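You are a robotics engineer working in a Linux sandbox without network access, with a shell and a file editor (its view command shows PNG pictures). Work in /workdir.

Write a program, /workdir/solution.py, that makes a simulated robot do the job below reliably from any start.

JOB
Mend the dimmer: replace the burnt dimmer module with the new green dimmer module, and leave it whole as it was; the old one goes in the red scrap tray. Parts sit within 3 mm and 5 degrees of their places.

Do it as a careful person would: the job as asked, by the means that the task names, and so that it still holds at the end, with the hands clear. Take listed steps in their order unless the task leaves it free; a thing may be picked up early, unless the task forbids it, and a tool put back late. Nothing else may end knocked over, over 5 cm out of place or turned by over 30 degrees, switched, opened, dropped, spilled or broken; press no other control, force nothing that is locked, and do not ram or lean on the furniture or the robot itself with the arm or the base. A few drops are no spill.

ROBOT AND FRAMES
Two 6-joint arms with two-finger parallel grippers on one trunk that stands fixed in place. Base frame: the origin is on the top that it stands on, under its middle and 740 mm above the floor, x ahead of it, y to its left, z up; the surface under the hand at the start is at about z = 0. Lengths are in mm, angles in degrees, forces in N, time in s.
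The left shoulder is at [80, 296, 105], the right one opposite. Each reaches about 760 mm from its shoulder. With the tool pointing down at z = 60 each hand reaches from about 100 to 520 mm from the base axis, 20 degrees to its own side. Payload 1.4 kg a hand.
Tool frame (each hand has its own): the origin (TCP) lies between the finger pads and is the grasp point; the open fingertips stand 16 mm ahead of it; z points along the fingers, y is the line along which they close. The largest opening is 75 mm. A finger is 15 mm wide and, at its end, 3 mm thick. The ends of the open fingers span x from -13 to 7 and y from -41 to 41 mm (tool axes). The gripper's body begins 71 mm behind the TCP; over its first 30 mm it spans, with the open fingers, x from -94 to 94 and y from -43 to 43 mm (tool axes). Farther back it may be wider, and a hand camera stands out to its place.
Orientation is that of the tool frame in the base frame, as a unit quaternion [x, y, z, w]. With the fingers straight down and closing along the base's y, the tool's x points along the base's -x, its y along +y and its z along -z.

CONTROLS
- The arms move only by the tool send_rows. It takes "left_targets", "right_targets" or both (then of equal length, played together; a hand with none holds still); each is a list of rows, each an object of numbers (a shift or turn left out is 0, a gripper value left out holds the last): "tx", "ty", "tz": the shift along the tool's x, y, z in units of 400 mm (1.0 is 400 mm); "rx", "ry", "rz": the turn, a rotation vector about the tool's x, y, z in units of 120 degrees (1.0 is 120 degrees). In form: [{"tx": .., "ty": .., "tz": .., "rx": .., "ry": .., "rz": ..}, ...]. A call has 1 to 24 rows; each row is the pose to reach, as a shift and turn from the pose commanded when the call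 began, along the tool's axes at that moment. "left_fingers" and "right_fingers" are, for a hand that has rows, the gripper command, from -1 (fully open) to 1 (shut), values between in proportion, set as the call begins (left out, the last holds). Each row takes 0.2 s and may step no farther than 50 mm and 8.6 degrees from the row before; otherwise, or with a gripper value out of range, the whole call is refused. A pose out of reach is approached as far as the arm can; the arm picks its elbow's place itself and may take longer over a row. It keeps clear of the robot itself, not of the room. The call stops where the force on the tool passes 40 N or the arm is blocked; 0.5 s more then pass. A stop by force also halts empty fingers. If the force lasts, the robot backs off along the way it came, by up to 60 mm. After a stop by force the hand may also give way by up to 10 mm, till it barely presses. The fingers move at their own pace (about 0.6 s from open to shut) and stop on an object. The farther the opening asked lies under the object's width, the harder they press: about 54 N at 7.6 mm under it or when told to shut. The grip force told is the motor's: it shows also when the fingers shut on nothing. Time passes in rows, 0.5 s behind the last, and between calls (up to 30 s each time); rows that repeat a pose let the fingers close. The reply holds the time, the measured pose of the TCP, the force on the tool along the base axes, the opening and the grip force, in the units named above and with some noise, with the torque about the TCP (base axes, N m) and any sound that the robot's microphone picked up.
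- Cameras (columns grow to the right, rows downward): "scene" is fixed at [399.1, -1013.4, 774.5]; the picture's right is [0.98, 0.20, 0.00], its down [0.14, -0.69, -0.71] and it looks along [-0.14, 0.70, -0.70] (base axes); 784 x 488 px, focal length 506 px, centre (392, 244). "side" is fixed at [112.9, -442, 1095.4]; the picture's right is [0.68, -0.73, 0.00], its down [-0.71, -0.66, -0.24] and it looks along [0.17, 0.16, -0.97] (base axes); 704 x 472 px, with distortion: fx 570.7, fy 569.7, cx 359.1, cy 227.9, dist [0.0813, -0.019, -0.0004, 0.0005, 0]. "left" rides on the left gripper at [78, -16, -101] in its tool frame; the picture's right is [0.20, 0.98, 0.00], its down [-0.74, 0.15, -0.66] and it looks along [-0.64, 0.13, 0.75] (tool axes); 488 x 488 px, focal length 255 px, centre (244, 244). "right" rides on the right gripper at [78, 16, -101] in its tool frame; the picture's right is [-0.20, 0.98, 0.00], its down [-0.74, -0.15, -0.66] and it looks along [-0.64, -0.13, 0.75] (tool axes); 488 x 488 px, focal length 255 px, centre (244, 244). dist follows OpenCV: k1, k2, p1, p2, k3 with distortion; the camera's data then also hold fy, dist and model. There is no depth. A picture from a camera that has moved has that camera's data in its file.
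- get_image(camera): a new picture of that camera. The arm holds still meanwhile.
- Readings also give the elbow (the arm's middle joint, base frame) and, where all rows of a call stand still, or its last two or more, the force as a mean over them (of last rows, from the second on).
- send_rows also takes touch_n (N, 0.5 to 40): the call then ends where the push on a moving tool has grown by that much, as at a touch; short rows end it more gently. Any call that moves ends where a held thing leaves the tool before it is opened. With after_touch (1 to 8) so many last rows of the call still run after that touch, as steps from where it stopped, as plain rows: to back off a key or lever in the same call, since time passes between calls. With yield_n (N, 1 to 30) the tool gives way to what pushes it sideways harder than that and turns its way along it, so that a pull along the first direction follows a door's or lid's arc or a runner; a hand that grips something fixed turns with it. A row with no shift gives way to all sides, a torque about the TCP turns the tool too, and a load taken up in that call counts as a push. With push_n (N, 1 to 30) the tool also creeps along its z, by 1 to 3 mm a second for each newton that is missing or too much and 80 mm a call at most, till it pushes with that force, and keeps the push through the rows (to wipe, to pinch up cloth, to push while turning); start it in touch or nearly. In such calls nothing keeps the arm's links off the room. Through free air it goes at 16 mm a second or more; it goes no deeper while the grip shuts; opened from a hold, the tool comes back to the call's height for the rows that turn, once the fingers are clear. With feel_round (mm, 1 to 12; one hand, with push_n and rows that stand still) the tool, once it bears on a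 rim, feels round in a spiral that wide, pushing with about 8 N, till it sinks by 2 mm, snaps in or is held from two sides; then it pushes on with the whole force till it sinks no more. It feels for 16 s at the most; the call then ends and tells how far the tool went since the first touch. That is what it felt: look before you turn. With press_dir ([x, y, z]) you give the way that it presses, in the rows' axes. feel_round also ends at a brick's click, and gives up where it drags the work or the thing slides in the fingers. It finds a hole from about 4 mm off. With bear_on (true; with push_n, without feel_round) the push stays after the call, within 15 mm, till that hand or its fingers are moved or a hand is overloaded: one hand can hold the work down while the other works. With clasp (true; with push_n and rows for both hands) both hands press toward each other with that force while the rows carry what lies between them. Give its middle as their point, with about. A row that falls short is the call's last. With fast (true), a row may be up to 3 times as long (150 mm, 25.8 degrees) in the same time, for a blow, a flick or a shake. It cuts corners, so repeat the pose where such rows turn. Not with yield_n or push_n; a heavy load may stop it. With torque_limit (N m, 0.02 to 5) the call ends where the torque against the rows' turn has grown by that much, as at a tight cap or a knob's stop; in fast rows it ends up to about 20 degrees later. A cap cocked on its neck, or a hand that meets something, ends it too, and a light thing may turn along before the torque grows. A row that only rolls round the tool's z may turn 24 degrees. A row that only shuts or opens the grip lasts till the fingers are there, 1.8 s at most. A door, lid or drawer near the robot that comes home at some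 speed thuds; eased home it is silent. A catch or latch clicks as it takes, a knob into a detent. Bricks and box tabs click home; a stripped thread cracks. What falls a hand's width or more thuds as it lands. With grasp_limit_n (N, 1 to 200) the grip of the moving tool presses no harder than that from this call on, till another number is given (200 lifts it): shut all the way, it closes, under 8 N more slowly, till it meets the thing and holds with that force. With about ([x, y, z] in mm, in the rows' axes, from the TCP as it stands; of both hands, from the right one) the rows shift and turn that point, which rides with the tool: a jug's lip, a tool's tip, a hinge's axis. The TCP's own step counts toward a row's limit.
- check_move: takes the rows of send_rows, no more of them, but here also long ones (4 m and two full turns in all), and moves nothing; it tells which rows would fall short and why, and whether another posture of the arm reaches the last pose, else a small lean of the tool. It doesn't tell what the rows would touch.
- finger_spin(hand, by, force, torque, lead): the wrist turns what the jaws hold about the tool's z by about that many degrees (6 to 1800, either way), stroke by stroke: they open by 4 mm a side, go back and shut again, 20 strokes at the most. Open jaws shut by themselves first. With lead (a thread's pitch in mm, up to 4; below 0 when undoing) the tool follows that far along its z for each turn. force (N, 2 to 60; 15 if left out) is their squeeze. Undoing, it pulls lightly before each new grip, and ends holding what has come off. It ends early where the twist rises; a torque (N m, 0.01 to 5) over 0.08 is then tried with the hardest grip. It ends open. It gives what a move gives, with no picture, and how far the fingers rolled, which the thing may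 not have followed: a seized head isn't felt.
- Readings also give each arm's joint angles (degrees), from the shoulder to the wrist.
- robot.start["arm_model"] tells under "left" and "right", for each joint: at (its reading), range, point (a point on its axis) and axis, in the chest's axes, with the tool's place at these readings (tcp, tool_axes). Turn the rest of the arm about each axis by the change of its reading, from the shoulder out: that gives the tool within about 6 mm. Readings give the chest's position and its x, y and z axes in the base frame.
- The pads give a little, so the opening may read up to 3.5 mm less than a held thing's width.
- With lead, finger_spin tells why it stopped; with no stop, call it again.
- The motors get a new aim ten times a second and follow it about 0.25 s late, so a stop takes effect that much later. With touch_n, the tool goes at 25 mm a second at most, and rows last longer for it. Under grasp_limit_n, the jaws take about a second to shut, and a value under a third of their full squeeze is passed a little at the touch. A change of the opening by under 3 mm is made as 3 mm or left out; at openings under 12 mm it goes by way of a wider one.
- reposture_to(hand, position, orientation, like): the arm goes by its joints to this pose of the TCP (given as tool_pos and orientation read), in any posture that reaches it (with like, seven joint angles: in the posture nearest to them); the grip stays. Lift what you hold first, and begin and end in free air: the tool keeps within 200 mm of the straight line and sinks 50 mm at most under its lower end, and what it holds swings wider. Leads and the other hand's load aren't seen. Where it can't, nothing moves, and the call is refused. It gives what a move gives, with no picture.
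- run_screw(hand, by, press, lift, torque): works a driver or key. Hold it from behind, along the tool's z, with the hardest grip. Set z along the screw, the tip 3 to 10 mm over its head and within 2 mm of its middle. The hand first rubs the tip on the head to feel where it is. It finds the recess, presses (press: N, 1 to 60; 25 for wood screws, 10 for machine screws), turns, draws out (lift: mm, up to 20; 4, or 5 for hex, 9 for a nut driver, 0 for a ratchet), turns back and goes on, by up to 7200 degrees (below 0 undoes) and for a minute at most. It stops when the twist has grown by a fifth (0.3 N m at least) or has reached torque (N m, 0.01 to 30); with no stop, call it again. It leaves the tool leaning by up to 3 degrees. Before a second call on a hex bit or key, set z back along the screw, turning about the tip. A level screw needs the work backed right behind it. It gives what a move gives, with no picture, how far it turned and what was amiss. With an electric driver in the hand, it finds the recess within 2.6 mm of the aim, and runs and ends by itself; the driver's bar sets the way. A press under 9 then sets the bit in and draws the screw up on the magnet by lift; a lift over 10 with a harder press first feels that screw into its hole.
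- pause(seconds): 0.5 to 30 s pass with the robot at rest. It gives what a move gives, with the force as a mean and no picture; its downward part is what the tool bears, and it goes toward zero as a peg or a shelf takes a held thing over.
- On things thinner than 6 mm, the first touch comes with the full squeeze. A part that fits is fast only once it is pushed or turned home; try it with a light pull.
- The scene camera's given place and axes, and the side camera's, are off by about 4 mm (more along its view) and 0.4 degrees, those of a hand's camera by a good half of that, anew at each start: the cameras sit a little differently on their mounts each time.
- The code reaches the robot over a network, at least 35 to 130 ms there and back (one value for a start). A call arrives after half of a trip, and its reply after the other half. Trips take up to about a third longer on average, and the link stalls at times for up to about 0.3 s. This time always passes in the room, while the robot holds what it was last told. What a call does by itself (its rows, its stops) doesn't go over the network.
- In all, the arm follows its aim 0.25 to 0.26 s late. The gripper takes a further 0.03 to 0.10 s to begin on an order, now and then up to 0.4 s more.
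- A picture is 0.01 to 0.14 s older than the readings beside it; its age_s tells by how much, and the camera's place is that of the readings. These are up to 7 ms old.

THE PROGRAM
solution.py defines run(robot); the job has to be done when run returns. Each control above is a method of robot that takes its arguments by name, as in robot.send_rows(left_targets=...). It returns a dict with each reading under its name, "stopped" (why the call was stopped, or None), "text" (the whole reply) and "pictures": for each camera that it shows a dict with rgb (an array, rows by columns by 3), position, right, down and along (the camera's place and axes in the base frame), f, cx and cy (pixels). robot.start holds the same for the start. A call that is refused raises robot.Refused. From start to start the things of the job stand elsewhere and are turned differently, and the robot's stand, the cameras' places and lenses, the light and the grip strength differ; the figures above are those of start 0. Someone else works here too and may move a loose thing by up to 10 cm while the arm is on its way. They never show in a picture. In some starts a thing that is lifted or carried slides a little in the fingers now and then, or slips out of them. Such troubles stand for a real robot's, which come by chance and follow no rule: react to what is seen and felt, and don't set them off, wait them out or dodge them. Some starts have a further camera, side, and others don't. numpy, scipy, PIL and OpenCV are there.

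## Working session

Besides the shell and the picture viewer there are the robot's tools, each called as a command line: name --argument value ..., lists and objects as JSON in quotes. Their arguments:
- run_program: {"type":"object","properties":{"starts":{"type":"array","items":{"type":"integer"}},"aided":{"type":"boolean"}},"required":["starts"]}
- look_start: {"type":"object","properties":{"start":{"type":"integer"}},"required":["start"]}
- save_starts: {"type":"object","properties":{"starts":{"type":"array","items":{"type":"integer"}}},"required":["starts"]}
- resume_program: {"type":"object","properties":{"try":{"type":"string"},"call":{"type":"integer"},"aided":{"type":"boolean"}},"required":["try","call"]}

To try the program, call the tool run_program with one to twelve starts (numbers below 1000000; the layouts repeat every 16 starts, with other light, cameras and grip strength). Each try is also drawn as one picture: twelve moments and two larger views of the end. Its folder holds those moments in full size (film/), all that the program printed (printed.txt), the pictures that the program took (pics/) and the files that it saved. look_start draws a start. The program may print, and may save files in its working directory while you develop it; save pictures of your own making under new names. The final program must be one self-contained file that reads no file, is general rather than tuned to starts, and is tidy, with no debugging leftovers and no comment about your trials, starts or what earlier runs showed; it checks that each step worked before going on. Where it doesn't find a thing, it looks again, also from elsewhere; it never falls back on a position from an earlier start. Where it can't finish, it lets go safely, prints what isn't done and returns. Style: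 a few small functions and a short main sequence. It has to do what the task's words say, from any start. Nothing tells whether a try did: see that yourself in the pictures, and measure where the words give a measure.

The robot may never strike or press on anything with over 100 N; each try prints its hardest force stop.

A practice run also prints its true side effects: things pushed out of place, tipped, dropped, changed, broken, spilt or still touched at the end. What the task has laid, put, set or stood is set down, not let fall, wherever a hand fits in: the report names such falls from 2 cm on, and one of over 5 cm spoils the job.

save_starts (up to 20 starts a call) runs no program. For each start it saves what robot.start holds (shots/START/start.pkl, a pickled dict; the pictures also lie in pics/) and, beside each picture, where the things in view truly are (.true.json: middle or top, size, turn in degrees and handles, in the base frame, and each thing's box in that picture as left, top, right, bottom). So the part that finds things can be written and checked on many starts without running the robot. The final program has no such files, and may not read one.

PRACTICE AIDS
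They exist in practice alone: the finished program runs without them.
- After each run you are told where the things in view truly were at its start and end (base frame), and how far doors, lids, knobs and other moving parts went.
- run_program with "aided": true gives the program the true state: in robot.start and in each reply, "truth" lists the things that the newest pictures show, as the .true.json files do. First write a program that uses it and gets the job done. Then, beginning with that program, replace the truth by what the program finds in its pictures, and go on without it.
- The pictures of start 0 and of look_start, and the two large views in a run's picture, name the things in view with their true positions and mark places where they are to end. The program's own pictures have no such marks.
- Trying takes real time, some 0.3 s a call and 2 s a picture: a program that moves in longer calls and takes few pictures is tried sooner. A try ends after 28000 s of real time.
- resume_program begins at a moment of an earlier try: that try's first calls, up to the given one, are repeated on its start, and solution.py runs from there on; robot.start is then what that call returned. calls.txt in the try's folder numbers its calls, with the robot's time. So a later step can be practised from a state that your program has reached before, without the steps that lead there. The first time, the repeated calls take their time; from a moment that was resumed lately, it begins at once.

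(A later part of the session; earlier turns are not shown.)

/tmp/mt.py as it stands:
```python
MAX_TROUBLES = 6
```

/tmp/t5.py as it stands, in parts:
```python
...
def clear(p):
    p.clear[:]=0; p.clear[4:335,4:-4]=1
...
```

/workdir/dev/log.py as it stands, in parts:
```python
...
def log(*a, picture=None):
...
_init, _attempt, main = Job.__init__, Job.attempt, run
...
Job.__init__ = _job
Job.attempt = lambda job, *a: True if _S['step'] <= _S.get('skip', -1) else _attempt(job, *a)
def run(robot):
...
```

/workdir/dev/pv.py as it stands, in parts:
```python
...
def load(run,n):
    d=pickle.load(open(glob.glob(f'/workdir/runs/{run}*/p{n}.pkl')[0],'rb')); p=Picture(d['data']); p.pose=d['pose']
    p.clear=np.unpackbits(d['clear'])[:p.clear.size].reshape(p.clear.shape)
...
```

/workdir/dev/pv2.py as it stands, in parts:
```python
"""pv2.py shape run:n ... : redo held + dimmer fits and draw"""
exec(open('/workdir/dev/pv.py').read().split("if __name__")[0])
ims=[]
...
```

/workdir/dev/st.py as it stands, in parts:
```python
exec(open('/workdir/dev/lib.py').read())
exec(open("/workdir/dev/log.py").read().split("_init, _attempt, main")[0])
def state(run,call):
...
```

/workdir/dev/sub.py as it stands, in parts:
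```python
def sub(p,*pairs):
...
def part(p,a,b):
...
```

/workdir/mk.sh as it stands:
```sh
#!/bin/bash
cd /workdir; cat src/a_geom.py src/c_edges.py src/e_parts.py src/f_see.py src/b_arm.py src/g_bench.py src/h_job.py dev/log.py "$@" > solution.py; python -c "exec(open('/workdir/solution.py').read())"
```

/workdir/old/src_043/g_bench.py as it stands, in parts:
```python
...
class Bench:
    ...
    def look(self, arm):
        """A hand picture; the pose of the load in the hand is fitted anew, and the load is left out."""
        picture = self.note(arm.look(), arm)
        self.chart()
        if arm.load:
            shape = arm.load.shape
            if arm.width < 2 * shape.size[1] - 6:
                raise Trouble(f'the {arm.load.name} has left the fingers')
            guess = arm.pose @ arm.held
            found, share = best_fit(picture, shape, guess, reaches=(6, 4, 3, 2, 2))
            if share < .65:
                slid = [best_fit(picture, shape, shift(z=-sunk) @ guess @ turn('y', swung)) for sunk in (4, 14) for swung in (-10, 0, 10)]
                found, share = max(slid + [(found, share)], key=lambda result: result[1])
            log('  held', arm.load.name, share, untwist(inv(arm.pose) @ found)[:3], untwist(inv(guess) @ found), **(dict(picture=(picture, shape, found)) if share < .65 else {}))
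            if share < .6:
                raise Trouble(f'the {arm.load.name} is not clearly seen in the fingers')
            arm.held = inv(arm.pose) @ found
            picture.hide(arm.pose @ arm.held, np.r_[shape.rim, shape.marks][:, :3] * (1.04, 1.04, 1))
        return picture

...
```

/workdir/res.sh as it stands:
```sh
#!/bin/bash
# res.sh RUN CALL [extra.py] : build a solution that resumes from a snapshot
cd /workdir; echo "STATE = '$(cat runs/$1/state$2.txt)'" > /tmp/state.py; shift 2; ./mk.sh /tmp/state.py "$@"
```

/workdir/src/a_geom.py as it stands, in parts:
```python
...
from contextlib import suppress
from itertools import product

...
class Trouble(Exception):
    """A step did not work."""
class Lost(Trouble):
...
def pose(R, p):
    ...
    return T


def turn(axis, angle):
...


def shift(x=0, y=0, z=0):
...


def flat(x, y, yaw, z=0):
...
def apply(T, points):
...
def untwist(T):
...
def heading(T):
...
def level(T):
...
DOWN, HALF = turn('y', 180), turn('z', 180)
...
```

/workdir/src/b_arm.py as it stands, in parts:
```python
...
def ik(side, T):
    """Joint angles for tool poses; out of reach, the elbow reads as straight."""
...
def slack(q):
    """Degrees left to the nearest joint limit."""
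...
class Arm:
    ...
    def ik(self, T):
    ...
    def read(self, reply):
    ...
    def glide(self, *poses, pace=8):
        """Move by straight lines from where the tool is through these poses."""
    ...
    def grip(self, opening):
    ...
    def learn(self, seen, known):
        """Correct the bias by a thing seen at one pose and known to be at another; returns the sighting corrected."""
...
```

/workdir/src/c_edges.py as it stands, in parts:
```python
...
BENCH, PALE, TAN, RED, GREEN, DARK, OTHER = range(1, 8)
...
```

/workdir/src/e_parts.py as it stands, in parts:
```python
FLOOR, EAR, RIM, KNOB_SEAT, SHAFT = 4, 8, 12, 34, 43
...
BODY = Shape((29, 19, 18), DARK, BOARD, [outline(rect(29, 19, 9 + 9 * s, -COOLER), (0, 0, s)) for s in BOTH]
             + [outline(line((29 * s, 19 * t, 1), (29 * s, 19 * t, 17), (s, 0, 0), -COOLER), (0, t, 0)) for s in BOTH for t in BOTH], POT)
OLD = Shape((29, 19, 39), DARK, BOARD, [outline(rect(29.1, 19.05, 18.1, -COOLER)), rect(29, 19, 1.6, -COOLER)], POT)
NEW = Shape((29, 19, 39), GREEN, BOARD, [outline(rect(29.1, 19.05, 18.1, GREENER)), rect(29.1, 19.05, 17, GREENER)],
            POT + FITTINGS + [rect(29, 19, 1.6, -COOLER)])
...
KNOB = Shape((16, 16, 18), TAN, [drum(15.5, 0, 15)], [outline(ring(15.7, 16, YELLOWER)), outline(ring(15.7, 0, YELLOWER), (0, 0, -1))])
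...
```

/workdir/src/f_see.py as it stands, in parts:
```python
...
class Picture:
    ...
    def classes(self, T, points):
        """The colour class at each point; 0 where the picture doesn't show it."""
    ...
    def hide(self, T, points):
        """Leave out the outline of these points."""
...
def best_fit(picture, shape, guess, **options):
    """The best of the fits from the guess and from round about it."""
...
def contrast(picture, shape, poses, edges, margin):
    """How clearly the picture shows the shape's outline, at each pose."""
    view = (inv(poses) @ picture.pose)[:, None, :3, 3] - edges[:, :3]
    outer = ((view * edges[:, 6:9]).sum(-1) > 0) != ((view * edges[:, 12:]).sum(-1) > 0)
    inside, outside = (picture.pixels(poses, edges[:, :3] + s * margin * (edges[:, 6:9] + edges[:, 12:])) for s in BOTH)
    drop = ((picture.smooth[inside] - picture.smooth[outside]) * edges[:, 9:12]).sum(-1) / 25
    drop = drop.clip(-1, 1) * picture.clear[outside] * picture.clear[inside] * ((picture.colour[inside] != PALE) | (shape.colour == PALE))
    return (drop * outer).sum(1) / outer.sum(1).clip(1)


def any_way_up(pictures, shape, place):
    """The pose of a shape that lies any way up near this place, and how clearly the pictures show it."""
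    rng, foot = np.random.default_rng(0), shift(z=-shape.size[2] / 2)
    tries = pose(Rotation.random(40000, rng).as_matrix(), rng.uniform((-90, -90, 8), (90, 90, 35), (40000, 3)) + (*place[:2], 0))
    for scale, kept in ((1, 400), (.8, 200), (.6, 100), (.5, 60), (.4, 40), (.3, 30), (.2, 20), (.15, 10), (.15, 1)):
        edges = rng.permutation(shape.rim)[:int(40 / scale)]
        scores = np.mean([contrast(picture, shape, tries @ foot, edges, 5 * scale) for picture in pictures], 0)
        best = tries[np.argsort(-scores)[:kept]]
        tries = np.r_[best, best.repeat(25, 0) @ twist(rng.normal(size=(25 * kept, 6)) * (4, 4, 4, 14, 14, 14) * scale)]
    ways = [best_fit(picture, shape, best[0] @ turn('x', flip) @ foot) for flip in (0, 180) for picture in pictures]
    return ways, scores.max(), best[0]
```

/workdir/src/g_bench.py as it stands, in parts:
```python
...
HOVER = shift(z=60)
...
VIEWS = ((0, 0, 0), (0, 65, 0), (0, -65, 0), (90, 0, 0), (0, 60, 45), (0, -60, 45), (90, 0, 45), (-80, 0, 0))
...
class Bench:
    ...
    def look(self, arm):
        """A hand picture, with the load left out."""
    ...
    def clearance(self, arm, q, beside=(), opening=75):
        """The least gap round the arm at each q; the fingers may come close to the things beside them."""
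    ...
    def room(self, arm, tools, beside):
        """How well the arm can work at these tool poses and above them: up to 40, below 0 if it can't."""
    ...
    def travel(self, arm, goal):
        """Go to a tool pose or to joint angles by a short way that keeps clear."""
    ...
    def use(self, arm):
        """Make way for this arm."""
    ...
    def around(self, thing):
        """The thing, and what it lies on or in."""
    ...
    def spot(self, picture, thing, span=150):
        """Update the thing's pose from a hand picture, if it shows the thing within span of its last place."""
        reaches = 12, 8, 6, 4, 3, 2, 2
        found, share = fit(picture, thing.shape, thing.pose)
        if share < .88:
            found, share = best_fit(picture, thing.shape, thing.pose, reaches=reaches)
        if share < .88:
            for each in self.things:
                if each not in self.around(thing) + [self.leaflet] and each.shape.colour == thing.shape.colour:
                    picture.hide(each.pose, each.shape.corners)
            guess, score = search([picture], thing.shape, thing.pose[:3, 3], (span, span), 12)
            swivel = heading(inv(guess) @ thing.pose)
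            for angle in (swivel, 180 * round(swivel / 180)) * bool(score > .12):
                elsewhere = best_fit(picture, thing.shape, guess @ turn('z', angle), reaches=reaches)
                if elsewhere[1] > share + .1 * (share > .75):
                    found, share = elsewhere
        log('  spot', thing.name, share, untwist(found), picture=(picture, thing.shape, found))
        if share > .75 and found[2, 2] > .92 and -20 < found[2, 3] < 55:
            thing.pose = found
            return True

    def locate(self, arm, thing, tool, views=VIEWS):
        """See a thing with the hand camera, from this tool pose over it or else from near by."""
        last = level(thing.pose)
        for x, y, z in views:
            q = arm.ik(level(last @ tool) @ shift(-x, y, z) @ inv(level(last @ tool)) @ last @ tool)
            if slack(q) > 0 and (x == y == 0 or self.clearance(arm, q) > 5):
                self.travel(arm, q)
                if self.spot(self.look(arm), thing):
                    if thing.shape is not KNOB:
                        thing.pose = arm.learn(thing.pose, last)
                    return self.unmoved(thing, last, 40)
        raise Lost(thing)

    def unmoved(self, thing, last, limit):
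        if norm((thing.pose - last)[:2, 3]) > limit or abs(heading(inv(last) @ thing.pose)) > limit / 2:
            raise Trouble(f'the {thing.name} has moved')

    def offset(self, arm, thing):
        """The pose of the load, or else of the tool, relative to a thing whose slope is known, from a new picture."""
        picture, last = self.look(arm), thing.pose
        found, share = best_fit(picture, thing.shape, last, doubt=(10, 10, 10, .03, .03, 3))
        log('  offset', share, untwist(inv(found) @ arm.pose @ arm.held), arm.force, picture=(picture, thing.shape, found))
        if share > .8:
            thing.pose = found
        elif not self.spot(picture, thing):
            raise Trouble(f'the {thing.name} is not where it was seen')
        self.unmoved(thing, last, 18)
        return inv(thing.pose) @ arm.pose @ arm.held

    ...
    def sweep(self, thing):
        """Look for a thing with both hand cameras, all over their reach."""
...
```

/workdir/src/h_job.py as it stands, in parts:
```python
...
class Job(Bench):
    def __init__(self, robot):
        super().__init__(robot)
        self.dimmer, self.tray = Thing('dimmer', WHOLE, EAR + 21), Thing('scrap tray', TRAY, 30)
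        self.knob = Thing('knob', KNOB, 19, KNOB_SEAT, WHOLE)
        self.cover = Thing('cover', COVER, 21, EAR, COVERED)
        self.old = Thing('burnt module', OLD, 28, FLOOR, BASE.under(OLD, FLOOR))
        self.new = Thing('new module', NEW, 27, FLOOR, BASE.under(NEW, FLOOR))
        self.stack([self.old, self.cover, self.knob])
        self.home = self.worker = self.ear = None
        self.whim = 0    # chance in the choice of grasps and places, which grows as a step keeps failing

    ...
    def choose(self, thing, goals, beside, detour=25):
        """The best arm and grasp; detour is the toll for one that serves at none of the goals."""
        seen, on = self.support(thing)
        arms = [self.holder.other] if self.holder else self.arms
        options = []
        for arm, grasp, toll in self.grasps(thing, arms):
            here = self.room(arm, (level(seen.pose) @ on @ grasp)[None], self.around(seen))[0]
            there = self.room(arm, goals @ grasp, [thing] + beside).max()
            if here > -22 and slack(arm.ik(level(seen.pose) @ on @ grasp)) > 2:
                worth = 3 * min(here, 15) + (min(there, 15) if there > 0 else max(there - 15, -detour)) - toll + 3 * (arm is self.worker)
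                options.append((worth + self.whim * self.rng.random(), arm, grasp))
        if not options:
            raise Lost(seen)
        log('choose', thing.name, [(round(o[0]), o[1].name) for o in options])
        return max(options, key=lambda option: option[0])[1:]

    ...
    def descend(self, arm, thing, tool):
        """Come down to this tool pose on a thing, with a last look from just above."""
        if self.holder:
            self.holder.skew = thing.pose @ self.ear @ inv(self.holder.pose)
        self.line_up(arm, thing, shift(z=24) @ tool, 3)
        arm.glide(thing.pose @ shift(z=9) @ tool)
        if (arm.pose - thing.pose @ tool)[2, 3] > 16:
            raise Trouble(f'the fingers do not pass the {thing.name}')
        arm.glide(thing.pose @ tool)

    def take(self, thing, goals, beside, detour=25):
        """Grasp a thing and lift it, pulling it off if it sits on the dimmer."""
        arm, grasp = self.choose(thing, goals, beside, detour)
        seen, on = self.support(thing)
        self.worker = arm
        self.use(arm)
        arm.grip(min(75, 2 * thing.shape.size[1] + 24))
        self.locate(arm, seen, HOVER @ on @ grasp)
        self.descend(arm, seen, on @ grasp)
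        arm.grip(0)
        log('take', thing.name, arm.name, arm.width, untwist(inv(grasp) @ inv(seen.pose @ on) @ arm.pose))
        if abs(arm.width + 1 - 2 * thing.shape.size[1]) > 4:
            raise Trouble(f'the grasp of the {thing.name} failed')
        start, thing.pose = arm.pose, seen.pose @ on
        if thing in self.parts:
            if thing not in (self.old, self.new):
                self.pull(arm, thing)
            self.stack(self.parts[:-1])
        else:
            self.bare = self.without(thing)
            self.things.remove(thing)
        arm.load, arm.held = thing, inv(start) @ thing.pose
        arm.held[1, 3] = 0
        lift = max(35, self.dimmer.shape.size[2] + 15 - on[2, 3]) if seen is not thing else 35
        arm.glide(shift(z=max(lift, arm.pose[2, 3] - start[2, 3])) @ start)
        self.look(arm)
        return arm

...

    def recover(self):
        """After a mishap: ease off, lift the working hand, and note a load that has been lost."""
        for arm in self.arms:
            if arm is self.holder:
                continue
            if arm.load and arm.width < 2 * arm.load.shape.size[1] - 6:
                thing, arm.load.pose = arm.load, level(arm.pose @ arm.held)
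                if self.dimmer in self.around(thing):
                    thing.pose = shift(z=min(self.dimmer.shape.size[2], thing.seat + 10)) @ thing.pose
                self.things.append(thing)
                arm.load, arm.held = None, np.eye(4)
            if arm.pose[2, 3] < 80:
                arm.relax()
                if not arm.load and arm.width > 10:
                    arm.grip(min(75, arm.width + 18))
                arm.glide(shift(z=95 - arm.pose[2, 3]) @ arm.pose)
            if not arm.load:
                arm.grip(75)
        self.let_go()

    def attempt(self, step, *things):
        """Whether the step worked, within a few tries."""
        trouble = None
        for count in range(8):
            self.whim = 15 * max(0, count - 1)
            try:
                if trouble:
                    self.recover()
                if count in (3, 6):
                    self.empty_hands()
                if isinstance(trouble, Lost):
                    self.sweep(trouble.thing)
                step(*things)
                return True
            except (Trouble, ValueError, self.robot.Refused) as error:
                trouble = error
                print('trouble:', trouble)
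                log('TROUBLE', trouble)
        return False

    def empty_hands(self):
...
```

```bash
cd /workdir; for r in 055_start401 055_start405; do echo == $r; grep -n "trouble\|STEP" runs/$r/log.txt | cut -c1-150; done; cat dev/show.sh; n=$(grep -n "trouble" runs/055_start401/log.txt | head -1 | cut -d: -f1); sed -n "$((n-14)),$((n+40))p" runs/055_start401/log.txt | cut -c1-190
```

```text
== 055_start401
1:STEP find the things  call 2 t 1.6
8:STEP take the knob off  call 7 t 12.1
61:STEP take the cover off  call 64 t 130.9
78:STEP put the burnt module in the tray  call 83 t 168.2
93:trouble: the left arm was stopped: stopped in row 4 (left hand): the held thing left the tool; the commanded pose is now the measured one
121:trouble: the burnt module is not where it was expected
146:trouble: the burnt module is not where it was seen
171:trouble: the burnt module is not where it was seen
190:trouble: the burnt module is not where it was expected
223:trouble: the left arm was stopped: stopped in row 5 (left hand): the held thing left the tool; the commanded pose is now the measured one
== 055_start405
1:STEP find the things  call 2 t 1.6
12:STEP take the knob off  call 10 t 27.1
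67:STEP take the cover off  call 69 t 146.5
84:STEP put the burnt module in the tray  call 87 t 180.5
102:trouble: the right arm was stopped: stopped in row 6 (right hand): the held thing left the tool; the commanded pose is now the measured one
117:trouble: the right arm was stopped: stopped in row 8 (right hand): the held thing left the tool; the commanded pose is now the measured one
142:trouble: the burnt module is not where it was expected
195:trouble: the burnt module is not where it was expected
232:trouble: the burnt module is not where it was expected
260:trouble: the burnt module is not where it was expected
#!/bin/bash
# show.sh RUN FROM TO
sed -n "${2:-1},${3:-9999}p" /workdir/runs/$1/log.txt | sed 's/burnt module/old/; s/green module/new/; s/  */ /g' | cut -c1-${4:-170}
choose burnt module [(60, 'left'), (53, 'left'), (48, 'left'), (35, 'left'), (-46, 'right'), (17, 'right'), (2, 'right'), (-82, 'right')] 
  travel right spread 20 least 29.92 ends 29.92 high 0.0 
  travel left spread 20 least 0.17 ends 0.17 high 0.0 
  spot dimmer 0.99 [211.97  91.24   1.78   0.3   -1.14 -90.29] [p10]
      true: base [207  95   6] y-90 t0 | green module [222 -40  20] y-120 t0 | cover [ 387 -237   13] y-90 t0 | knob [ 268 -183    9] y-150 t0 | burnt module [207  95  24] y-90 t0
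  learn left 1.08 [ 7.58  4.94  1.78  0.92 -0.53 -0.71] [ 0.45  0.04  0.   -0.2  -0.84  0.99] 
  offset 0.98 [  -0.38    0.87   54.4    -0.95 -179.73    0.16] [-0.4 -1.5  0.7] [p11]
      true: base [207  95   6] y-90 t0 | green module [222 -40  20] y-120 t0 | cover [ 387 -237   13] y-90 t0 | knob [ 268 -183    9] y-150 t0 | burnt module [207  95  24] y-90 t0
    miss [-0.38 -0.86 -1.6  -0.1  -0.27 -0.6 ] 
take burnt module left 37.2 [-0.18  0.    0.4  -0.05  0.    0.47] 
  held burnt module 1.0 [ 0.07 -0.02 27.91] [ 0.11 -0.02 -0.3  -0.61  0.77 -0.14] 
  travel left spread 20 least 26.78 ends 26.78 high 16.89 
      !! 101 send_rows [] stopped in row 4 (left hand): the held thing left the tool; the commanded pose is now the measured one
  stop [-0.2 -0.3 -1.4] [-0.34  0.49  0.29 -0.27  0.49 -0.48] 
trouble: the left arm was stopped: stopped in row 4 (left hand): the held thing left the tool; the commanded pose is now the measured one
    at call 101
      true: base [209  96   6] y-90 t0 | green module [222 -40  20] y-120 t0 | cover [ 387 -237   13] y-90 t0 | knob [ 268 -183    9] y-150 t0 | burnt module [253 120  25] y-90 t26
choose burnt module [(10, 'left'), (9, 'left'), (10, 'left'), (4, 'left'), (-34, 'right'), (-33, 'right'), (-38, 'right')] 
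  travel left spread 20 least 32.0 ends 32.0 high 0.0 
  spot burnt module 0.74 [251.01 129.1   13.54  -3.53   2.51 -89.77] [p12]
      true: base [209  96   6] y-90 t0 | green module [222 -40  20] y-120 t0 | cover [ 387 -237   13] y-90 t0 | knob [ 268 -183    9] y-150 t0 | burnt module [253 120  25] y-90 t26
  travel left spread 20 least 29.76 ends 29.76 high 0.0 
  spot burnt module 0.62 [256.4  114.97  -7.73   0.36   0.24 -89.75] [p13]
      true: base [209  96   6] y-90 t0 | green module [222 -40  20] y-120 t0 | cover [ 387 -237   13] y-90 t0 | knob [ 268 -183    9] y-150 t0 | burnt module [253 120  25] y-90 t26
  travel left spread 20 least 31.02 ends 31.02 high 0.0 
  spot burnt module 0.69 [257.54 125.67  15.22  -1.7   -1.98 -87.81] [p14]
      true: base [209  96   6] y-90 t0 | green module [222 -40  20] y-120 t0 | cover [ 387 -237   13] y-90 t0 | knob [ 268 -183    9] y-150 t0 | burnt module [253 120  25] y-90 t26
  travel left spread 20 least 31.23 ends 31.23 high 0.0 
  spot burnt module 0.55 [254.68 108.33 -36.88   0.53   0.28 -89.21] [p15]
      true: base [209  96   6] y-90 t0 | green module [222 -40  20] y-120 t0 | cover [ 387 -237   13] y-90 t0 | knob [ 268 -183    9] y-150 t0 | burnt module [253 120  25] y-90 t26
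  travel left spread 20 least 35.53 ends 35.53 high 0.0 
  spot burnt module 0.64 [254.55 117.68  -6.12   1.01   1.85 -87.63] [p16]
      true: base [209  96   6] y-90 t0 | green module [222 -40  20] y-120 t0 | cover [ 387 -237   13] y-90 t0 | knob [ 268 -183    9] y-150 t0 | burnt module [253 120  25] y-90 t26
  travel left spread 20 least 35.44 ends 35.44 high 0.0 
  spot burnt module 0.63 [251.24 120.48   1.68   1.31  -0.96 -89.34] [p17]
      true: base [209  96   6] y-90 t0 | green module [222 -40  20] y-120 t0 | cover [ 387 -237   13] y-90 t0 | knob [ 268 -183    9] y-150 t0 | burnt module [253 120  25] y-90 t26
  travel left spread 20 least 41.12 ends 41.12 high 0.0 
  spot burnt module 0.61 [255.17 109.32 -44.53   0.66   0.29 -89.05] [p18]
      true: base [209  96   6] y-90 t0 | green module [222 -40  20] y-120 t0 | cover [ 387 -237   13] y-90 t0 | knob [ 268 -183    9] y-150 t0 | burnt module [253 120  25] y-90 t26
  travel left spread 20 least 34.06 ends 34.06 high 0.0 
  spot burnt module 0.64 [256.31 109.7  -11.17   0.32   0.17 -89.51] [p19]
      true: base [209  96   6] y-90 t0 | green module [222 -40  20] y-120 t0 | cover [ 387 -237   13] y-90 t0 | knob [ 268 -183    9] y-150 t0 | burnt module [253 120  25] y-90 t26
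trouble: the burnt module is not where it was expected
    at call 121
      true: base [209  96   6] y-90 t0 | green module [222 -40  20] y-120 t0 | cover [ 387 -237   13] y-90 t0 | knob [ 268 -183    9] y-150 t0 | burnt module [253 120  25] y-90 t26
  travel left spread 20 least 33.1 ends 33.1 high 0.0 
  spot burnt module 0.46 [256.54 132.85 -10.48  -0.56  -0.04 -32.47] [p20]
      true: base [209  96   6] y-90 t0 | green module [222 -40  20] y-120 t0 | cover [ 387 -237   13] y-90 t0 | knob [ 268 -183    9] y-150 t0 | burnt module [253 120  25] y-90 t26
  travel left spread 20 least 32.96 ends 32.96 high 0.0 
  spot burnt module 0.9 [ 228.26  -46.73   -3.82   -0.35   -0.74 -119.23] [p21]
      true: base [209  96   6] y-90 t0 | green module [222 -40  20] y-120 t0 | cover [ 387 -237   13] y-90 t0 | knob [ 268 -183    9] y-150 t0 | burnt module [253 120  25] y-90 t26
choose burnt module [(73, 'left'), (58, 'left'), (60, 'left'), (43, 'left'), (31, 'right'), (28, 'right'), (22, 'right'), (4, 'right')] 
  travel left spread 20 least 32.0 ends 32.0 high 0.0 
  spot burnt module 0.74 [ 223.15  -48.41   -9.51    0.54   -0.29 -119.  ] [p22]
      true: base [209  96   6] y-90 t0 | green module [222 -40  20] y-120 t0 | cover [ 387 -237   13] y-90 t0 | knob [ 268 -183    9] y-150 t0 | burnt module [253 120  25] y-90 t26
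```

```bash
cd /workdir; n=$(grep -n "trouble" runs/055_start405/log.txt | head -1 | cut -d: -f1); sed -n "$((n-14)),$((n+60))p" runs/055_start405/log.txt | grep -v "true:" | cut -c1-170; cat dev/pv.py; cat dev/sub.py
```

```text
  spot dimmer 1.0 [294.83 -32.65   0.97   0.02   0.65  60.74] [p11]
  learn right 0.27 [-3.43 -1.54  0.97  0.32  0.53  0.15] [-0.11  0.16  0.   -0.91  1.5  -1.16] 
  offset 0.99 [  -3.71   -0.28   55.29    0.14 -179.76   -0.04] [-0.2 -0.3  0.9] [p12]
    miss [-3.7   0.28 -0.72  0.03 -0.24  0.09] 
  offset 1.0 [   0.7     1.17   54.93   -0.5  -179.74   -0.48] [-1.2 -2.8 -0.1] [p13]
    miss [ 0.7  -1.16 -1.07  0.31 -0.26 -0.32] 
take burnt module right 37.1 [-1.32  1.38  0.15 -0.27 -0.23 -0.08] 
  held burnt module 0.98 [ 0.69 -0.18 28.88] [ 0.74 -0.18 -1.04  0.65  0.64  0.37] 
  travel right spread 20 least 26.25 ends 26.25 high 21.02 
      !! 107 send_rows [] stopped in row 6 (right hand): the held thing left the tool; the commanded pose is now the measured one
  stop [ 0.3 -0.3  0.2] [-0.5   0.62 -0.56 -0.3  -0.34 -0.49] 
trouble: the right arm was stopped: stopped in row 6 (right hand): the held thing left the tool; the commanded pose is now the measured one
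    at call 107
choose burnt module [(35, 'left'), (53, 'left'), (48, 'left'), (35, 'left'), (63, 'right'), (56, 'right'), (51, 'right'), (-61, 'right')] 
  travel right spread 20 least 20.0 ends 20.0 high 0.0 
  spot burnt module 0.99 [262.8  -44.17  10.78  -1.05   1.33  92.55] [p14]
  learn right 13.73 [17.43 -7.22 10.78  0.09  1.52  9.81] [-0.11  0.16  0.   -0.91  1.5  -1.16] 
  travel right spread 20 least 19.41 ends 19.41 high 0.0 
  offset 0.98 [  -1.21    1.19   51.41   -0.16 -179.61   -0.95] [-0.7 -0.5  0.3] [p15]
    miss [-1.21 -1.18 -0.61  0.61 -0.38 -0.1 ] 
take burnt module right 37.2 [-1.2   0.14  0.64 -0.63 -0.39 -0.12] 
      !! 119 send_rows [] stopped in row 8 (right hand): the held thing left the tool; the commanded pose is now the measured one
  stop [ 0.1 -0.9  0.1] [-0.04 -0.01  0.    0.    0.02 -0.03] 
trouble: the right arm was stopped: stopped in row 8 (right hand): the held thing left the tool; the commanded pose is now the measured one
    at call 119
choose burnt module [(62, 'left'), (61, 'left'), (61, 'left'), (48, 'left'), (68, 'right'), (64, 'right'), (56, 'right'), (-26, 'right')] 
  travel right spread 20 least 20.0 ends 20.0 high 0.0 
  spot burnt module 0.34 [237.78  -7.07 -19.25  -0.5   -0.26  89.65] [p16]
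  travel right spread 20 least 18.59 ends 18.59 high 0.0 
  spot burnt module 0.41 [225.1  -29.19 -15.39   0.22  -1.27  75.81] [p17]
  travel right spread 20 least 20.0 ends 20.0 high 0.0 
  spot burnt module 0.4 [255.17   2.96 -26.23   0.07   0.38  71.94] [p18]
  travel right spread 20 least 18.3 ends 18.3 high 0.0 
  spot burnt module 0.25 [255.72 -26.7    7.25   0.87  -0.22 170.82] [p19]
  travel right spread 20 least 34.76 ends 46.34 high 0.0 
  spot burnt module 0.41 [232.53 -31.48 -20.06   0.64  -0.66  75.53] [p20]
  travel right spread 20 least 41.05 ends 41.05 high 0.0 
  spot burnt module 0.46 [243.52 -40.9   19.79  -0.19   0.19  78.5 ] [p21]
  travel right spread 20 least 27.96 ends 32.0 high 0.0 
  spot burnt module 0.37 [239.6    4.41 -35.34  -0.05  -0.19  90.5 ] [p22]
trouble: the burnt module is not where it was expected
    at call 137
  travel right spread 20 least 29.69 ends 29.69 high 0.0 
  travel left spread 20 least 29.52 ends 29.52 high 0.0 
  spot burnt module 0.38 [243.97 -44.5  -11.06  -0.29   0.37  67.4 ] [p23]
  travel left spread 20 least 29.73 ends 29.73 high 0.0 
  travel right spread 20 least 29.54 ends 29.54 high 0.0 
  spot burnt module 0.37 [240.09 -35.98  22.72  -0.77  -0.3   73.9 ] [p24]
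  travel right spread 20 least 44.77 ends 44.77 high 0.0 
  spot burnt module 0.23 [233.38  -6.1  -32.96  -0.31   0.32  91.08] [p25]
  travel right spread 20 least 33.15 ends 33.15 high 0.0 
  spot burnt module 0.44 [260.44 -22.27 -19.21  -0.56  -0.43  44.54] [p26]
  travel right spread 20 least 33.15 ends 33.15 high 0.0 
  spot burnt module 0.6 [272.04 -17.41 -32.99  -0.2   -0.12  67.65] [p27]
  travel right spread 20 least 29.69 ends 29.69 high 0.0 
"""pv.py run n n ... : draws saved fits"""
exec(open('/workdir/dev/lib.py').read())
def load(run,n):
    d=pickle.load(open(glob.glob(f'/workdir/runs/{run}*/p{n}.pkl')[0],'rb')); p=Picture(d['data']); p.pose=d['pose']
    p.clear=np.unpackbits(d['clear'])[:p.clear.size].reshape(p.clear.shape)
    w=lambda e: e if e.shape[1]==15 else np.c_[e[:,:12],0*e[:,:2],e[:,12]]; sh=Shape(d['size'],d['colour'],d['solids'],[w(d['rim'])],[w(d['marks'])]); return p,sh,d['W']
if __name__=='__main__':
    ims=[]
    for n in sys.argv[2:]:
        p,sh,W=load(sys.argv[1],n)
        full=np.ascontiguousarray((p.data['rgb']*(.6+.4*p.clear[...,None])).astype('u1')[...,::-1]); cv2.putText(full,n,(5,25),0,.8,(255,255,255),2)
        try: z=draw(p,sh,W,488)
        except Exception: z=0*full
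        ims+=[full,z]
    sheet(ims,4)
def sub(p,*pairs):
    p='/workdir/src/'+p if '/' not in p else p
    s=open(p).read()
    for a,b in pairs:
        assert s.count(a)==1,(a,s.count(a)); s=s.replace(a,b)
    open(p,'w').write(s)
def part(p,a,b):
    s=open('/workdir/src/'+p).read(); return s[s.index(a):s.index(b)]
```

```bash
cd /workdir; cat > /tmp/ed.py <<'EOF'
exec(open('/workdir/dev/sub.py').read())
sub('a_geom.py', ("from itertools import product", "from itertools import islice, product"))
sub('f_see.py', ('''    ways = [best_fit(picture, shape, best[0] @ turn('x', flip) @ foot) for flip in (0, 180) for picture in pictures]
    return ways, scores.max(), best[0]
''', '''    fits = [[best_fit(picture, shape, best[0] @ turn('x', flip) @ foot) for picture in pictures] for flip in (0, 180)]
    fits = max(fits, key=lambda results: sum(share + .04 * T[2, 2] for T, share in results))
    return max(fits, key=lambda result: result[1])
'''), ("and how clearly the pictures show it.\"\"\"\n    rng, foot", "and the share of its edges that are borne out.\"\"\"\n    rng, foot"))
sub('g_bench.py', ('''        if share > .75 and found[2, 2] > .92 and -20 < found[2, 3] < 55:
''', '''        green = np.mean(picture.classes(found, NEW.marks[:, :3]) == GREEN) > .05
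        if share > .75 and found[2, 2] > .92 and -20 < found[2, 3] < 55 and not (green and thing.shape is OLD):
'''), (part('g_bench.py', "    def locate(", "    def unmoved("), '''    def views(self, arm, thing, tool, offsets):
        """Hand pictures of a thing, one at a time, from these offsets to a tool pose over it."""
        tool = level(thing.pose) @ tool
        for x, y, z in offsets:
            q = arm.ik(level(tool) @ shift(-x, y, z) @ inv(level(tool)) @ tool)
            if slack(q) > 0 and (x == y == 0 or self.clearance(arm, q) > 5):
                self.travel(arm, q)
                yield self.look(arm)

    def locate(self, arm, thing, tool, offsets=VIEWS):
        """See a thing with the hand camera, from this tool pose over it or else from near by."""
        last = level(thing.pose)
        for picture in self.views(arm, thing, tool, offsets):
            if self.spot(picture, thing):
                if thing.shape is not KNOB:
                    thing.pose = arm.learn(thing.pose, last)
                return self.unmoved(thing, last, 40)
        raise Lost(thing)

'''), ("            raise Trouble(f'the {thing.name} is not where it was seen')\n", "            raise Lost(thing)\n"))
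sub('h_job.py', ("OLD, 28, FLOOR", "OLD, 25, FLOOR"), ("NEW, 27, FLOOR", "NEW, 25, FLOOR"),
("            raise Trouble(f'the fingers do not pass the {thing.name}')\n", "            raise Lost(thing)\n"),
("            raise Trouble(f'the grasp of the {thing.name} failed')\n", "            raise Lost(seen)\n"),
("                    self.sweep(trouble.thing)\n", "                    self.find(trouble.thing)\n"),
("    def recover(self):\n", '''    def find(self, thing):
        """Look for a lost thing; a part may have fallen over near its last place, and is then stood up."""
        shape, share = BODY if thing in (self.old, self.new) else thing.shape, 0
        if thing.fitted and not any(arm.load for arm in self.arms):
            with suppress(Lost):
                arm, grasp = self.choose(thing, level(thing.pose)[None], [])
                self.use(arm)
                pictures = list(islice(self.views(arm, thing, shift(z=20) @ HOVER @ grasp, VIEWS), 3))
                for picture, each in product(pictures, self.things):
                    if each not in self.around(thing) + [self.leaflet]:
                        picture.hide(each.pose, each.shape.corners)
                found, share = any_way_up(pictures, shape, thing.pose[:3, 3])
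                log('any way', share, untwist(found), found[2, :3], picture=(pictures[-1], shape, found))
        if share < .7:
            return self.sweep(thing)
        thing.pose = found
        if found[2, 2] < .97:
            self.stand_up(arm, thing, shape)

    def stand_up(self, arm, thing, shape):
        """Grasp a part as it lies, by a level axis, and set it down turned about that towards upright."""
        lying, yaw = thing.pose, 90 * (abs(thing.pose[2, 1]) > .6)
        middle = shift(*(lying @ shift(z=shape.size[2] / 2))[:3, 3]) @ turn('z', heading(lying @ turn('z', yaw + 90)) - 90)
        tilt = np.degrees(np.arctan2(*(inv(middle) @ lying)[(0, 2), 2]))
        leans = np.arange(-35, 36, 7).repeat(2)
        tools = middle @ turn('y', leans) @ turn('z', [0, 180] * 11) @ DOWN @ shift(z=-12)
        turns = np.clip(tilt, leans - 40, leans + 40)
        best = (4 * self.room(arm, tools, self.around(thing)).clip(max=8) - abs(tilt - turns) - .3 * abs(leans)).argmax()
        self.travel(arm, HOVER @ tools[best])
        again, share = best_fit(self.look(arm), shape, lying)
        moved = shift(*((again - lying) @ (0, 0, shape.size[2] / 2, 1))[:3] * (share > .7))
        log('stand up', yaw, tilt, leans[best], turns[best], share, moved[:3, 3], picture=(arm.picture, shape, again))
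        arm.glide(*shift(z=(25, 0)) @ moved @ tools[best])
        arm.grip(0)
        log('  width', arm.width, untwist(inv(moved @ tools[best]) @ arm.pose))
        if abs(arm.width + 1 - 2 * shape.size[1 - bool(yaw)]) > 4:
            raise Lost(thing)
        upright = middle @ turn('y', turns[best]) @ turn('z', -yaw)
        upright = upright @ shift(z=apply(inv(upright) @ lying, np.r_[shape.rim, shape.marks][:, :3])[:, 2].min())
        self.things.remove(thing)
        arm.load, arm.held = thing, inv(tools[best]) @ upright
        arm.glide(shift(z=45) @ arm.pose)
        self.empty_hands()

    def recover(self):
'''))
EOF
python /tmp/ed.py; ./res.sh 055_start405 119 /tmp/mt.py; ls runs/055_start405/state* runs/055_start401/state*
```

```text
runs/055_start401/state101.txt
runs/055_start401/state121.txt
runs/055_start401/state136.txt
runs/055_start401/state153.txt
runs/055_start401/state167.txt
runs/055_start401/state198.txt
runs/055_start401/state2.txt
runs/055_start401/state64.txt
runs/055_start401/state7.txt
runs/055_start401/state83.txt
runs/055_start405/state10.txt
runs/055_start405/state107.txt
runs/055_start405/state119.txt
runs/055_start405/state137.txt
runs/055_start405/state177.txt
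runs/055_start405/state2.txt
runs/055_start405/state201.txt
runs/055_start405/state219.txt
runs/055_start405/state69.txt
runs/055_start405/state87.txt
```

resume_program --try "055_start405" --call 119 --aided true

```text
start 405: the program ran to its end; ended at 469 s after 109 calls; force stops 1, the hardest at 40 N; side effects: none; picture: runs/056_start405/film.png
truly, at the start (base frame, mm): dimmer base middle [264.0, -342.0, 6.0], turned -26.0 degrees; green dimmer module middle [351.0, -526.0, 20.0], turned -93.0 degrees; dimmer cover middle [264.0, -342.0, 21.0], turned -26.0 degrees; dimmer knob middle [264.0, -342.0, 43.0], turned -26.0 degrees; red scrap tray top [182.0, -141.0, 4.0], turned -46.0 degrees; leaflet middle [578.0, -161.0, 133.0], turned -82.0 degrees; scrap tray middle [182.0, -141.0, 15.0], turned -46.0 degrees; masking tape middle [698.0, 190.0, 13.0], turned -6.0 degrees; bench bin middle [718.0, 370.0, 30.0], turned -92.0 degrees
truly, at the end (base frame, mm): dimmer base middle [299.0, -27.0, 6.0], turned 58.0 degrees; green dimmer module middle [351.0, -526.0, 20.0], turned -93.0 degrees; dimmer cover middle [297.0, -272.0, 13.0], turned 61.0 degrees; dimmer knob middle [387.0, -181.0, 9.0], turned 1.0 degrees; burnt dimmer module middle [229.0, -33.0, 19.0], turned 75.0 degrees; red scrap tray top [196.0, -106.0, 4.0], turned -42.0 degrees; scrap tray middle [196.0, -106.0, 15.0], turned -42.0 degrees; leaflet middle [578.0, -161.0, 133.0], turned -82.0 degrees
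stopped early
L6 put the burnt module in the tray | trouble: the burnt module has left the fingers
L14 put the burnt module in the tray | trouble: the burnt module is not where it was expected
L27 put the burnt module in the tray | trouble: the burnt module is not where it was expected
L128 put the burnt module in the tray | trouble: the burnt module is nowhere to be seen
L138 put the burnt module in the tray | trouble: the burnt module is not where it was expected
L152 put the burnt module in the tray | trouble: the right arm was stopped: stopped in row 1 (right hand): the force on the tool passed its limit at 40 N (the readings ar
calls 228 clock 468.6
```

```bash
cd /workdir; dev/show.sh 056_start405 1 30 200; echo ...; dev/show.sh 056_start405 128 160 200
```

```text
STEP find the things call 121 t 0
STEP take the knob off call 121 t 0
STEP take the cover off call 121 t 0
STEP put the old in the tray call 121 t 0
 travel right spread 20 least 31.65 ends 31.65 high 16.91 
trouble: the old has left the fingers
 at call 123
 true: base [293 -34 6] y61 t0 | new [ 351 -526 20] y-93 t0 | cover [ 297 -272 13] y61 t0 | knob [ 387 -181 9] y1 t0 | old [227 -37 19] y78 t90
 travel right spread 20 least 31.57 ends 31.57 high 0.0 
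 spot scrap tray 0.95 [ 185.1 -135.55 1.18 -0.92 -2.19 133.35] [p0]
 true: base [293 -34 6] y61 t0 | new [ 351 -526 20] y-93 t0 | cover [ 297 -272 13] y61 t0 | knob [ 387 -181 9] y1 t0 | old [227 -37 19] y78 t90
 learn right 2.78 [ -0.1 -14.8 1.18 -1.87 -0.02 0.26] [-0.12 0.26 0. -0.03 1.78 -1.07] 
tray 0.0 1.0 
trouble: the old is not where it was expected
 at call 126
 true: base [293 -34 6] y61 t0 | new [ 351 -526 20] y-93 t0 | cover [ 297 -272 13] y61 t0 | knob [ 387 -181 9] y1 t0 | old [227 -37 19] y78 t90
choose old [(25, 'left'), (-9, 'left'), (-32, 'left'), (35, 'right'), (28, 'right'), (24, 'right'), (21, 'right'), (14, 'right')] 
 travel right spread 20 least 31.52 ends 31.52 high 0.0 
 travel right spread 20 least 31.46 ends 31.46 high 0.0 
 travel right spread 20 least 15.16 ends 15.16 high 0.0 
any way 0.75 [ 117.3 -110.76 23.37 134.3 -54.16 64.79] [ 0.79 0.04 -0.61] [p1]
 true: base [293 -34 6] y61 t0 | new [ 351 -526 20] y-93 t0 | cover [ 297 -272 13] y61 t0 | knob [ 387 -181 9] y1 t0 | old [227 -37 19] y78 t90
 travel right spread 20 least 15.24 ends 15.24 high 0.0 
stand up 0 -127.54 -35 -75.0 0.55 [-0. -0. -0.] [p2]
 true: base [293 -34 6] y61 t0 | new [ 351 -526 20] y-93 t0 | cover [ 297 -272 13] y61 t0 | knob [ 387 -181 9] y1 t0 | old [227 -37 19] y78 t90
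 width 3.4 [-1.87 2.45 -0.37 -0.28 -0.65 0.15] 
trouble: the old is not where it was expected
 at call 136
 true: base [293 -34 6] y61 t0 | new [ 351 -526 20] y-93 t0 | cover [ 297 -272 13] y61 t0 | knob [ 387 -181 9] y1 t0 | old [227 -37 19] y78 t90
choose old [(9, 'left'), (-64, 'left'), (16, 'right'), (50, 'right'), (53, 'right'), (12, 'right'), (0, 'right')] 
...
trouble: the old is nowhere to be seen
 at call 215
 true: base [293 -34 6] y61 t0 | new [ 351 -526 20] y-93 t0 | cover [ 297 -272 13] y61 t0 | knob [ 387 -181 9] y1 t0
choose scrap tray [(35, 'left'), (14, 'left'), (-38, 'left'), (31, 'right'), (87, 'right'), (23, 'right'), (66, 'right'), (-10, 'right')] 
 travel left spread 20 least 29.73 ends 29.73 high 0.0 
 travel right spread 20 least 29.48 ends 29.48 high 0.0 
 spot scrap tray 1.0 [ 189.86 -118.11 0.3 1.16 0.42 135.06] [p31]
 true: base [293 -34 6] y61 t0 | new [ 351 -526 20] y-93 t0 | cover [ 297 -272 13] y61 t0 | knob [ 387 -181 9] y1 t0 | old [227 -37 19] y78 t90
 learn right 6.78 [ 10.29 -21.25 0.3 0.67 -0.71 1.8 ] [-0.26 0.06 0. 0.5 1.44 -1.24] 
tray 0.0 0.96 
trouble: the old is not where it was expected
 at call 218
 true: base [293 -34 6] y61 t0 | new [ 351 -526 20] y-93 t0 | cover [ 297 -272 13] y61 t0 | knob [ 387 -181 9] y1 t0 | old [227 -37 19] y78 t90
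choose old [(20, 'left'), (-59, 'left'), (62, 'right'), (54, 'right'), (55, 'right'), (20, 'right'), (-18, 'right')] 
 travel right spread 20 least 28.13 ends 29.74 high 0.0 
 travel right spread 20 least 29.65 ends 29.65 high 0.0 
 travel right spread 20 least 29.92 ends 29.92 high 0.0 
any way 0.84 [ 206.17 -182.86 11.38 15.75 43.79 -47.52] [-0.71 -0.07 0.71] [p32]
 true: base [293 -34 6] y61 t0 | new [ 351 -526 20] y-93 t0 | cover [ 297 -272 13] y61 t0 | knob [ 387 -181 9] y1 t0 | old [227 -37 19] y78 t90
 travel right spread 20 least 9.98 ends 10.76 high 0.0 
stand up 0 45.06 7 45.06 0.29 [-0. 0. -0.] [p33]
 true: base [293 -34 6] y61 t0 | new [ 351 -526 20] y-93 t0 | cover [ 297 -272 13] y61 t0 | knob [ 387 -181 9] y1 t0 | old [227 -37 19] y78 t90
 !! 228 send_rows [] stopped in row 1 (right hand): the force on the tool passed its limit at 40 N (the readings are from after the stop); the commanded pose is now the measured one
 stop [0.3 0.1 0.2] [-0.11 0.4 -0.25 -0. -0.11 0.03] 
trouble: the right arm was stopped: stopped in row 1 (right hand): the force on the tool passed its limit at 40 N (the readings are from after the stop); the commanded pose is now the measured one
 at call 228
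 true: base [299 -27 6] y58 t0 | new [ 351 -526 20] y-93 t0 | cover [ 297 -272 13] y61 t0 | knob [ 387 -181 9] y1 t0 | old [229 -33 19] y75 t90
```

```bash
cd /workdir; cat dev/lib.py; cat > /tmp/t1.py <<'EOF'
import sys; sys.argv=['x']
src=open('/workdir/dev/pv.py').read().replace("if __name__=='__main__':","if 0:"); exec(src)
import time
def test(run,ns,place,hide=None):
    ps=[load(run,n)[0] for n in ns]
    if hide is not None:
        for p in ps: p.hide(flat(*hide,0),np.array([(x,y,z) for x in (-38,38) for y in (-38,38) for z in (0,42)]))
    t=time.time(); T,share=any_way_up(ps,BODY,place)
    sh=[best_fit(p,BODY,T)[1] for p in ps]
    c=[contrast(p,BODY,T[None],BODY.rim,1.5)[0] for p in ps]
    ins=[np.mean(p.classes(T,BODY.corners*(.6,.6,.6)+(0,0,3.6))==BENCH) for p in ps]
    print(run,ns,'hid' if hide else '', (T@shift(z=9))[:3,3].round(),T[2,:3],'best',round(share,2),np.round(sh,2),np.round(c,2),np.round(ins,2),round(time.time()-t,1))
for ns in ((12,13,14),(15,16,17),(17,18,19)):
    test('055_start401',ns,(250,125)); test('055_start401',ns,(250,125),(256,118))
for ns in ((16,17,18),(19,20,21),(20,21,22)):
    test('055_start405',ns,(250,-40)); test('055_start405',ns,(250,-40),(228,-33))
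EOF
python /tmp/t1.py
```

```text
import pickle,sys,json,glob,time
for f in ('a_geom','c_edges','e_parts','f_see','b_arm','g_bench','h_job'): exec(open(f'/workdir/src/{f}.py').read())
np.set_printoptions(precision=2, suppress=True, linewidth=170)
S=sorted(int(p.split('/')[-1]) for p in glob.glob('/workdir/shots/*'))
def truth(s):
    out={}
    for f in glob.glob(f'/workdir/shots/{s}/pics/*.true.json'):
        for t in json.load(open(f))['things']:
            if 'centre' in t: out[t['name']]=flat(*t['centre'][:2],t['yaw'])
    return out
def sheet(ims,cols,out='/workdir/v/m.png',sc=1):
    ims=list(ims)
    while len(ims)%cols: ims.append(np.zeros_like(ims[0]))
    im=np.vstack([np.hstack(ims[i:i+cols]) for i in range(0,len(ims),cols)])
    cv2.imwrite(out,cv2.resize(im,None,fx=sc,fy=sc,interpolation=cv2.INTER_AREA))
def draw(p,shape,W,size=600):
    V=edges_in_view(p,shape,W); uv=p.project(W,V[:,:3]); f,n,w=find_edges(p,V,W,2); e=((f-uv)*n).sum(1)
    lo=np.maximum(uv.min(0)-20,0).astype(int); hi=(uv.max(0)+20).astype(int)
    im=np.ascontiguousarray((p.data['rgb']*(.6+.4*p.clear[...,None])).astype('u1')[lo[1]:hi[1],lo[0]:hi[0],::-1]); sc=size/max(im.shape[:2])
    im=cv2.resize(im,None,fx=sc,fy=sc,interpolation=cv2.INTER_CUBIC)
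    for q,a,b in zip(uv,e,w): cv2.circle(im,tuple(np.int32((q-lo+.5)*sc)),2,(0,255,0) if b>0 and abs(a)<.4 else (0,255,255) if b>0 and abs(a)<1 else (0,0,255),-1)
    return cv2.copyMakeBorder(im,0,max(0,size-im.shape[0]),0,max(0,size-im.shape[1]),0)[:size,:size]
055_start401 (12, 13, 14)  [253. 119.  14.] [-0.03 -0.45  0.89] best 0.97 [0.97 0.96 0.81] [0.58 0.73 0.68] [0. 0. 0.] 2.6
055_start401 (12, 13, 14) hid [209. 160.  -6.] [0.83 0.45 0.33] best 0.69 [0.35 0.51 0.67] [0.29 0.22 0.56] [0.   0.12 0.  ] 3.0
055_start401 (15, 16, 17)  [251. 121.  14.] [-0.02 -0.51  0.86] best 0.93 [0.99 0.95 0.95] [0.43 0.76 0.9 ] [0. 0. 0.] 2.4
055_start401 (15, 16, 17) hid [176.  79.  16.] [-0.44 -0.77  0.47] best 0.5 [0.42 0.3  0.52] [0.01 0.04 0.6 ] [0.88 0.38 1.  ] 3.1
055_start401 (17, 18, 19)  [251. 121.  15.] [ 0.   -0.45  0.9 ] best 0.95 [0.95 0.94 0.86] [0.89 0.6  0.46] [0. 0. 0.] 2.5
055_start401 (17, 18, 19) hid [174.  85.  16.] [-0.17 -0.93  0.33] best 0.55 [0.39 0.29 0.17] [ 0.25  0.39 -0.  ] [1.   1.   0.12] 3.0
055_start405 (16, 17, 18)  [240. -35.  18.] [ 0. -1. -0.] best 0.78 [0.77 0.77 0.83] [0.73 0.98 0.56] [0. 0. 0.] 3.0
055_start405 (16, 17, 18) hid [164. -77.  20.] [-0.85  0.08  0.52] best 0.68 [0.67 0.   0.23] [0.69 0.   0.46] [0. 0. 0.] 2.8
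055_start405 (19, 20, 21)  [240. -34.  19.] [-0.01 -1.    0.  ] best 0.84 [0.79 0.88 0.82] [0.26 0.95 0.77] [0. 0. 0.] 3.1
055_start405 (19, 20, 21) hid [162. -79.  16.] [-0.96 -0.03 -0.27] best 0.66 [0.   0.3  0.68] [0.   0.17 0.77] [0. 0. 0.] 2.8
055_start405 (20, 21, 22)  [241. -34.  18.] [-0.03 -1.    0.01] best 0.85 [0.82 0.84 0.76] [0.89 0.77 0.4 ] [0. 0. 0.] 3.0
055_start405 (20, 21, 22) hid [156. -80.  13.] [-0.78  0.27  0.56] best 0.67 [0.72 0.19 0.61] [0.39 0.34 0.47] [0. 0. 0.] 2.9
```

```bash
cd /workdir; cat > /tmp/ed.py <<'EOF'
exec(open('/workdir/dev/sub.py').read())
sub('f_see.py', ('''    return max(fits, key=lambda result: result[1])
''', '''    return max(fits, key=lambda result: result[1])[0], np.median([share for _, share in fits])
'''), ('''    drop = drop.clip(-1, 1) * picture.clear[outside] * picture.clear[inside] * ((picture.colour[inside] != PALE) | (shape.colour == PALE))
    return (drop * outer).sum(1) / outer.sum(1).clip(1)
''', '''    alien = np.isin(picture.colour[inside], list({PALE, TAN, RED} - {shape.colour}))
    return (drop.clip(-1, 1) * picture.clear[outside] * picture.clear[inside] * ~alien * outer).sum(1) / outer.sum(1).clip(1)
'''))
sub('h_job.py', ('''        moved = shift(*((again - lying) @ (0, 0, shape.size[2] / 2, 1))[:3] * (share > .7))
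''', '''        moved = shift(*((again - lying) @ (0, 0, shape.size[2] / 2, 1))[:3])
'''), ('''        arm.glide(*shift(z=(25, 0)) @ moved @ tools[best])
''', '''        if share < .6:
            raise Lost(thing)
        arm.glide(*shift(z=(25, 0)) @ moved @ tools[best])
'''))
sub('/workdir/dev/log.py', ("Job.attempt = lambda job, *a: True if _S['step'] <= _S.get('skip', -1) else _attempt(job, *a)",
"""RECOVER = False
def _att(job, *a):
    global RECOVER
    if _S['step'] <= _S.get('skip', -1): return True
    if RECOVER: RECOVER = False; job.recover()
    return _attempt(job, *a)
Job.attempt = _att"""))
EOF
python /tmp/ed.py; echo "RECOVER = True" > /tmp/rec.py; ./res.sh 055_start405 119 /tmp/mt.py /tmp/rec.py; python /tmp/t1.py
```

```text
055_start401 (12, 13, 14)  [253. 119.  14.] [-0.03 -0.45  0.89] best 0.96 [0.97 0.96 0.81] [0.58 0.73 0.68] [0. 0. 0.] 2.6
055_start401 (12, 13, 14) hid [217. 163.   7.] [0.84 0.45 0.31] best 0.46 [0.43 0.4  0.68] [0.3  0.18 0.53] [0.   0.25 0.  ] 2.9
055_start401 (15, 16, 17)  [251. 121.  14.] [-0.02 -0.51  0.86] best 0.89 [0.99 0.95 0.95] [0.43 0.76 0.9 ] [0. 0. 0.] 2.3
055_start401 (15, 16, 17) hid [170.  84.   8.] [-0.28 -0.88  0.39] best 0.39 [0.56 0.2  0.4 ] [0.47 0.07 0.3 ] [1.   0.62 1.  ] 2.9
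055_start401 (17, 18, 19)  [251. 121.  15.] [ 0.   -0.45  0.9 ] best 0.94 [0.95 0.94 0.86] [0.89 0.6  0.46] [0. 0. 0.] 2.3
055_start401 (17, 18, 19) hid [174.  85.  16.] [-0.17 -0.93  0.33] best 0.3 [0.39 0.29 0.17] [ 0.25  0.39 -0.  ] [1.   1.   0.12] 2.9
055_start405 (16, 17, 18)  [240. -35.  18.] [ 0. -1. -0.] best 0.78 [0.77 0.76 0.83] [0.73 0.98 0.55] [0. 0. 0.] 2.9
055_start405 (16, 17, 18) hid [311. -89.  22.] [ 0.03 -0.99 -0.17] best 0.25 [0.25 0.37 0.25] [0.28 0.44 0.2 ] [1. 1. 1.] 2.9
055_start405 (19, 20, 21)  [239. -35.  16.] [-0.    1.    0.01] best 0.84 [0.58 0.82 0.82] [0.29 0.97 0.67] [0. 0. 0.] 2.9
055_start405 (19, 20, 21) hid [337. -26.  22.] [-0.88  0.3   0.37] best 0.4 [0.39 0.13 0.4 ] [0.35 0.04 0.26] [1.  0.5 1. ] 2.9
055_start405 (20, 21, 22)  [240. -34.  19.] [-0.02 -1.    0.01] best 0.83 [0.83 0.82 0.75] [0.92 0.77 0.36] [0. 0. 0.] 2.9
055_start405 (20, 21, 22) hid [319. -79.  20.] [-0.09 -0.99 -0.08] best 0.29 [0.26 0.25 0.49] [0.38 0.24 0.33] [1.  1.  0.5] 2.9
```

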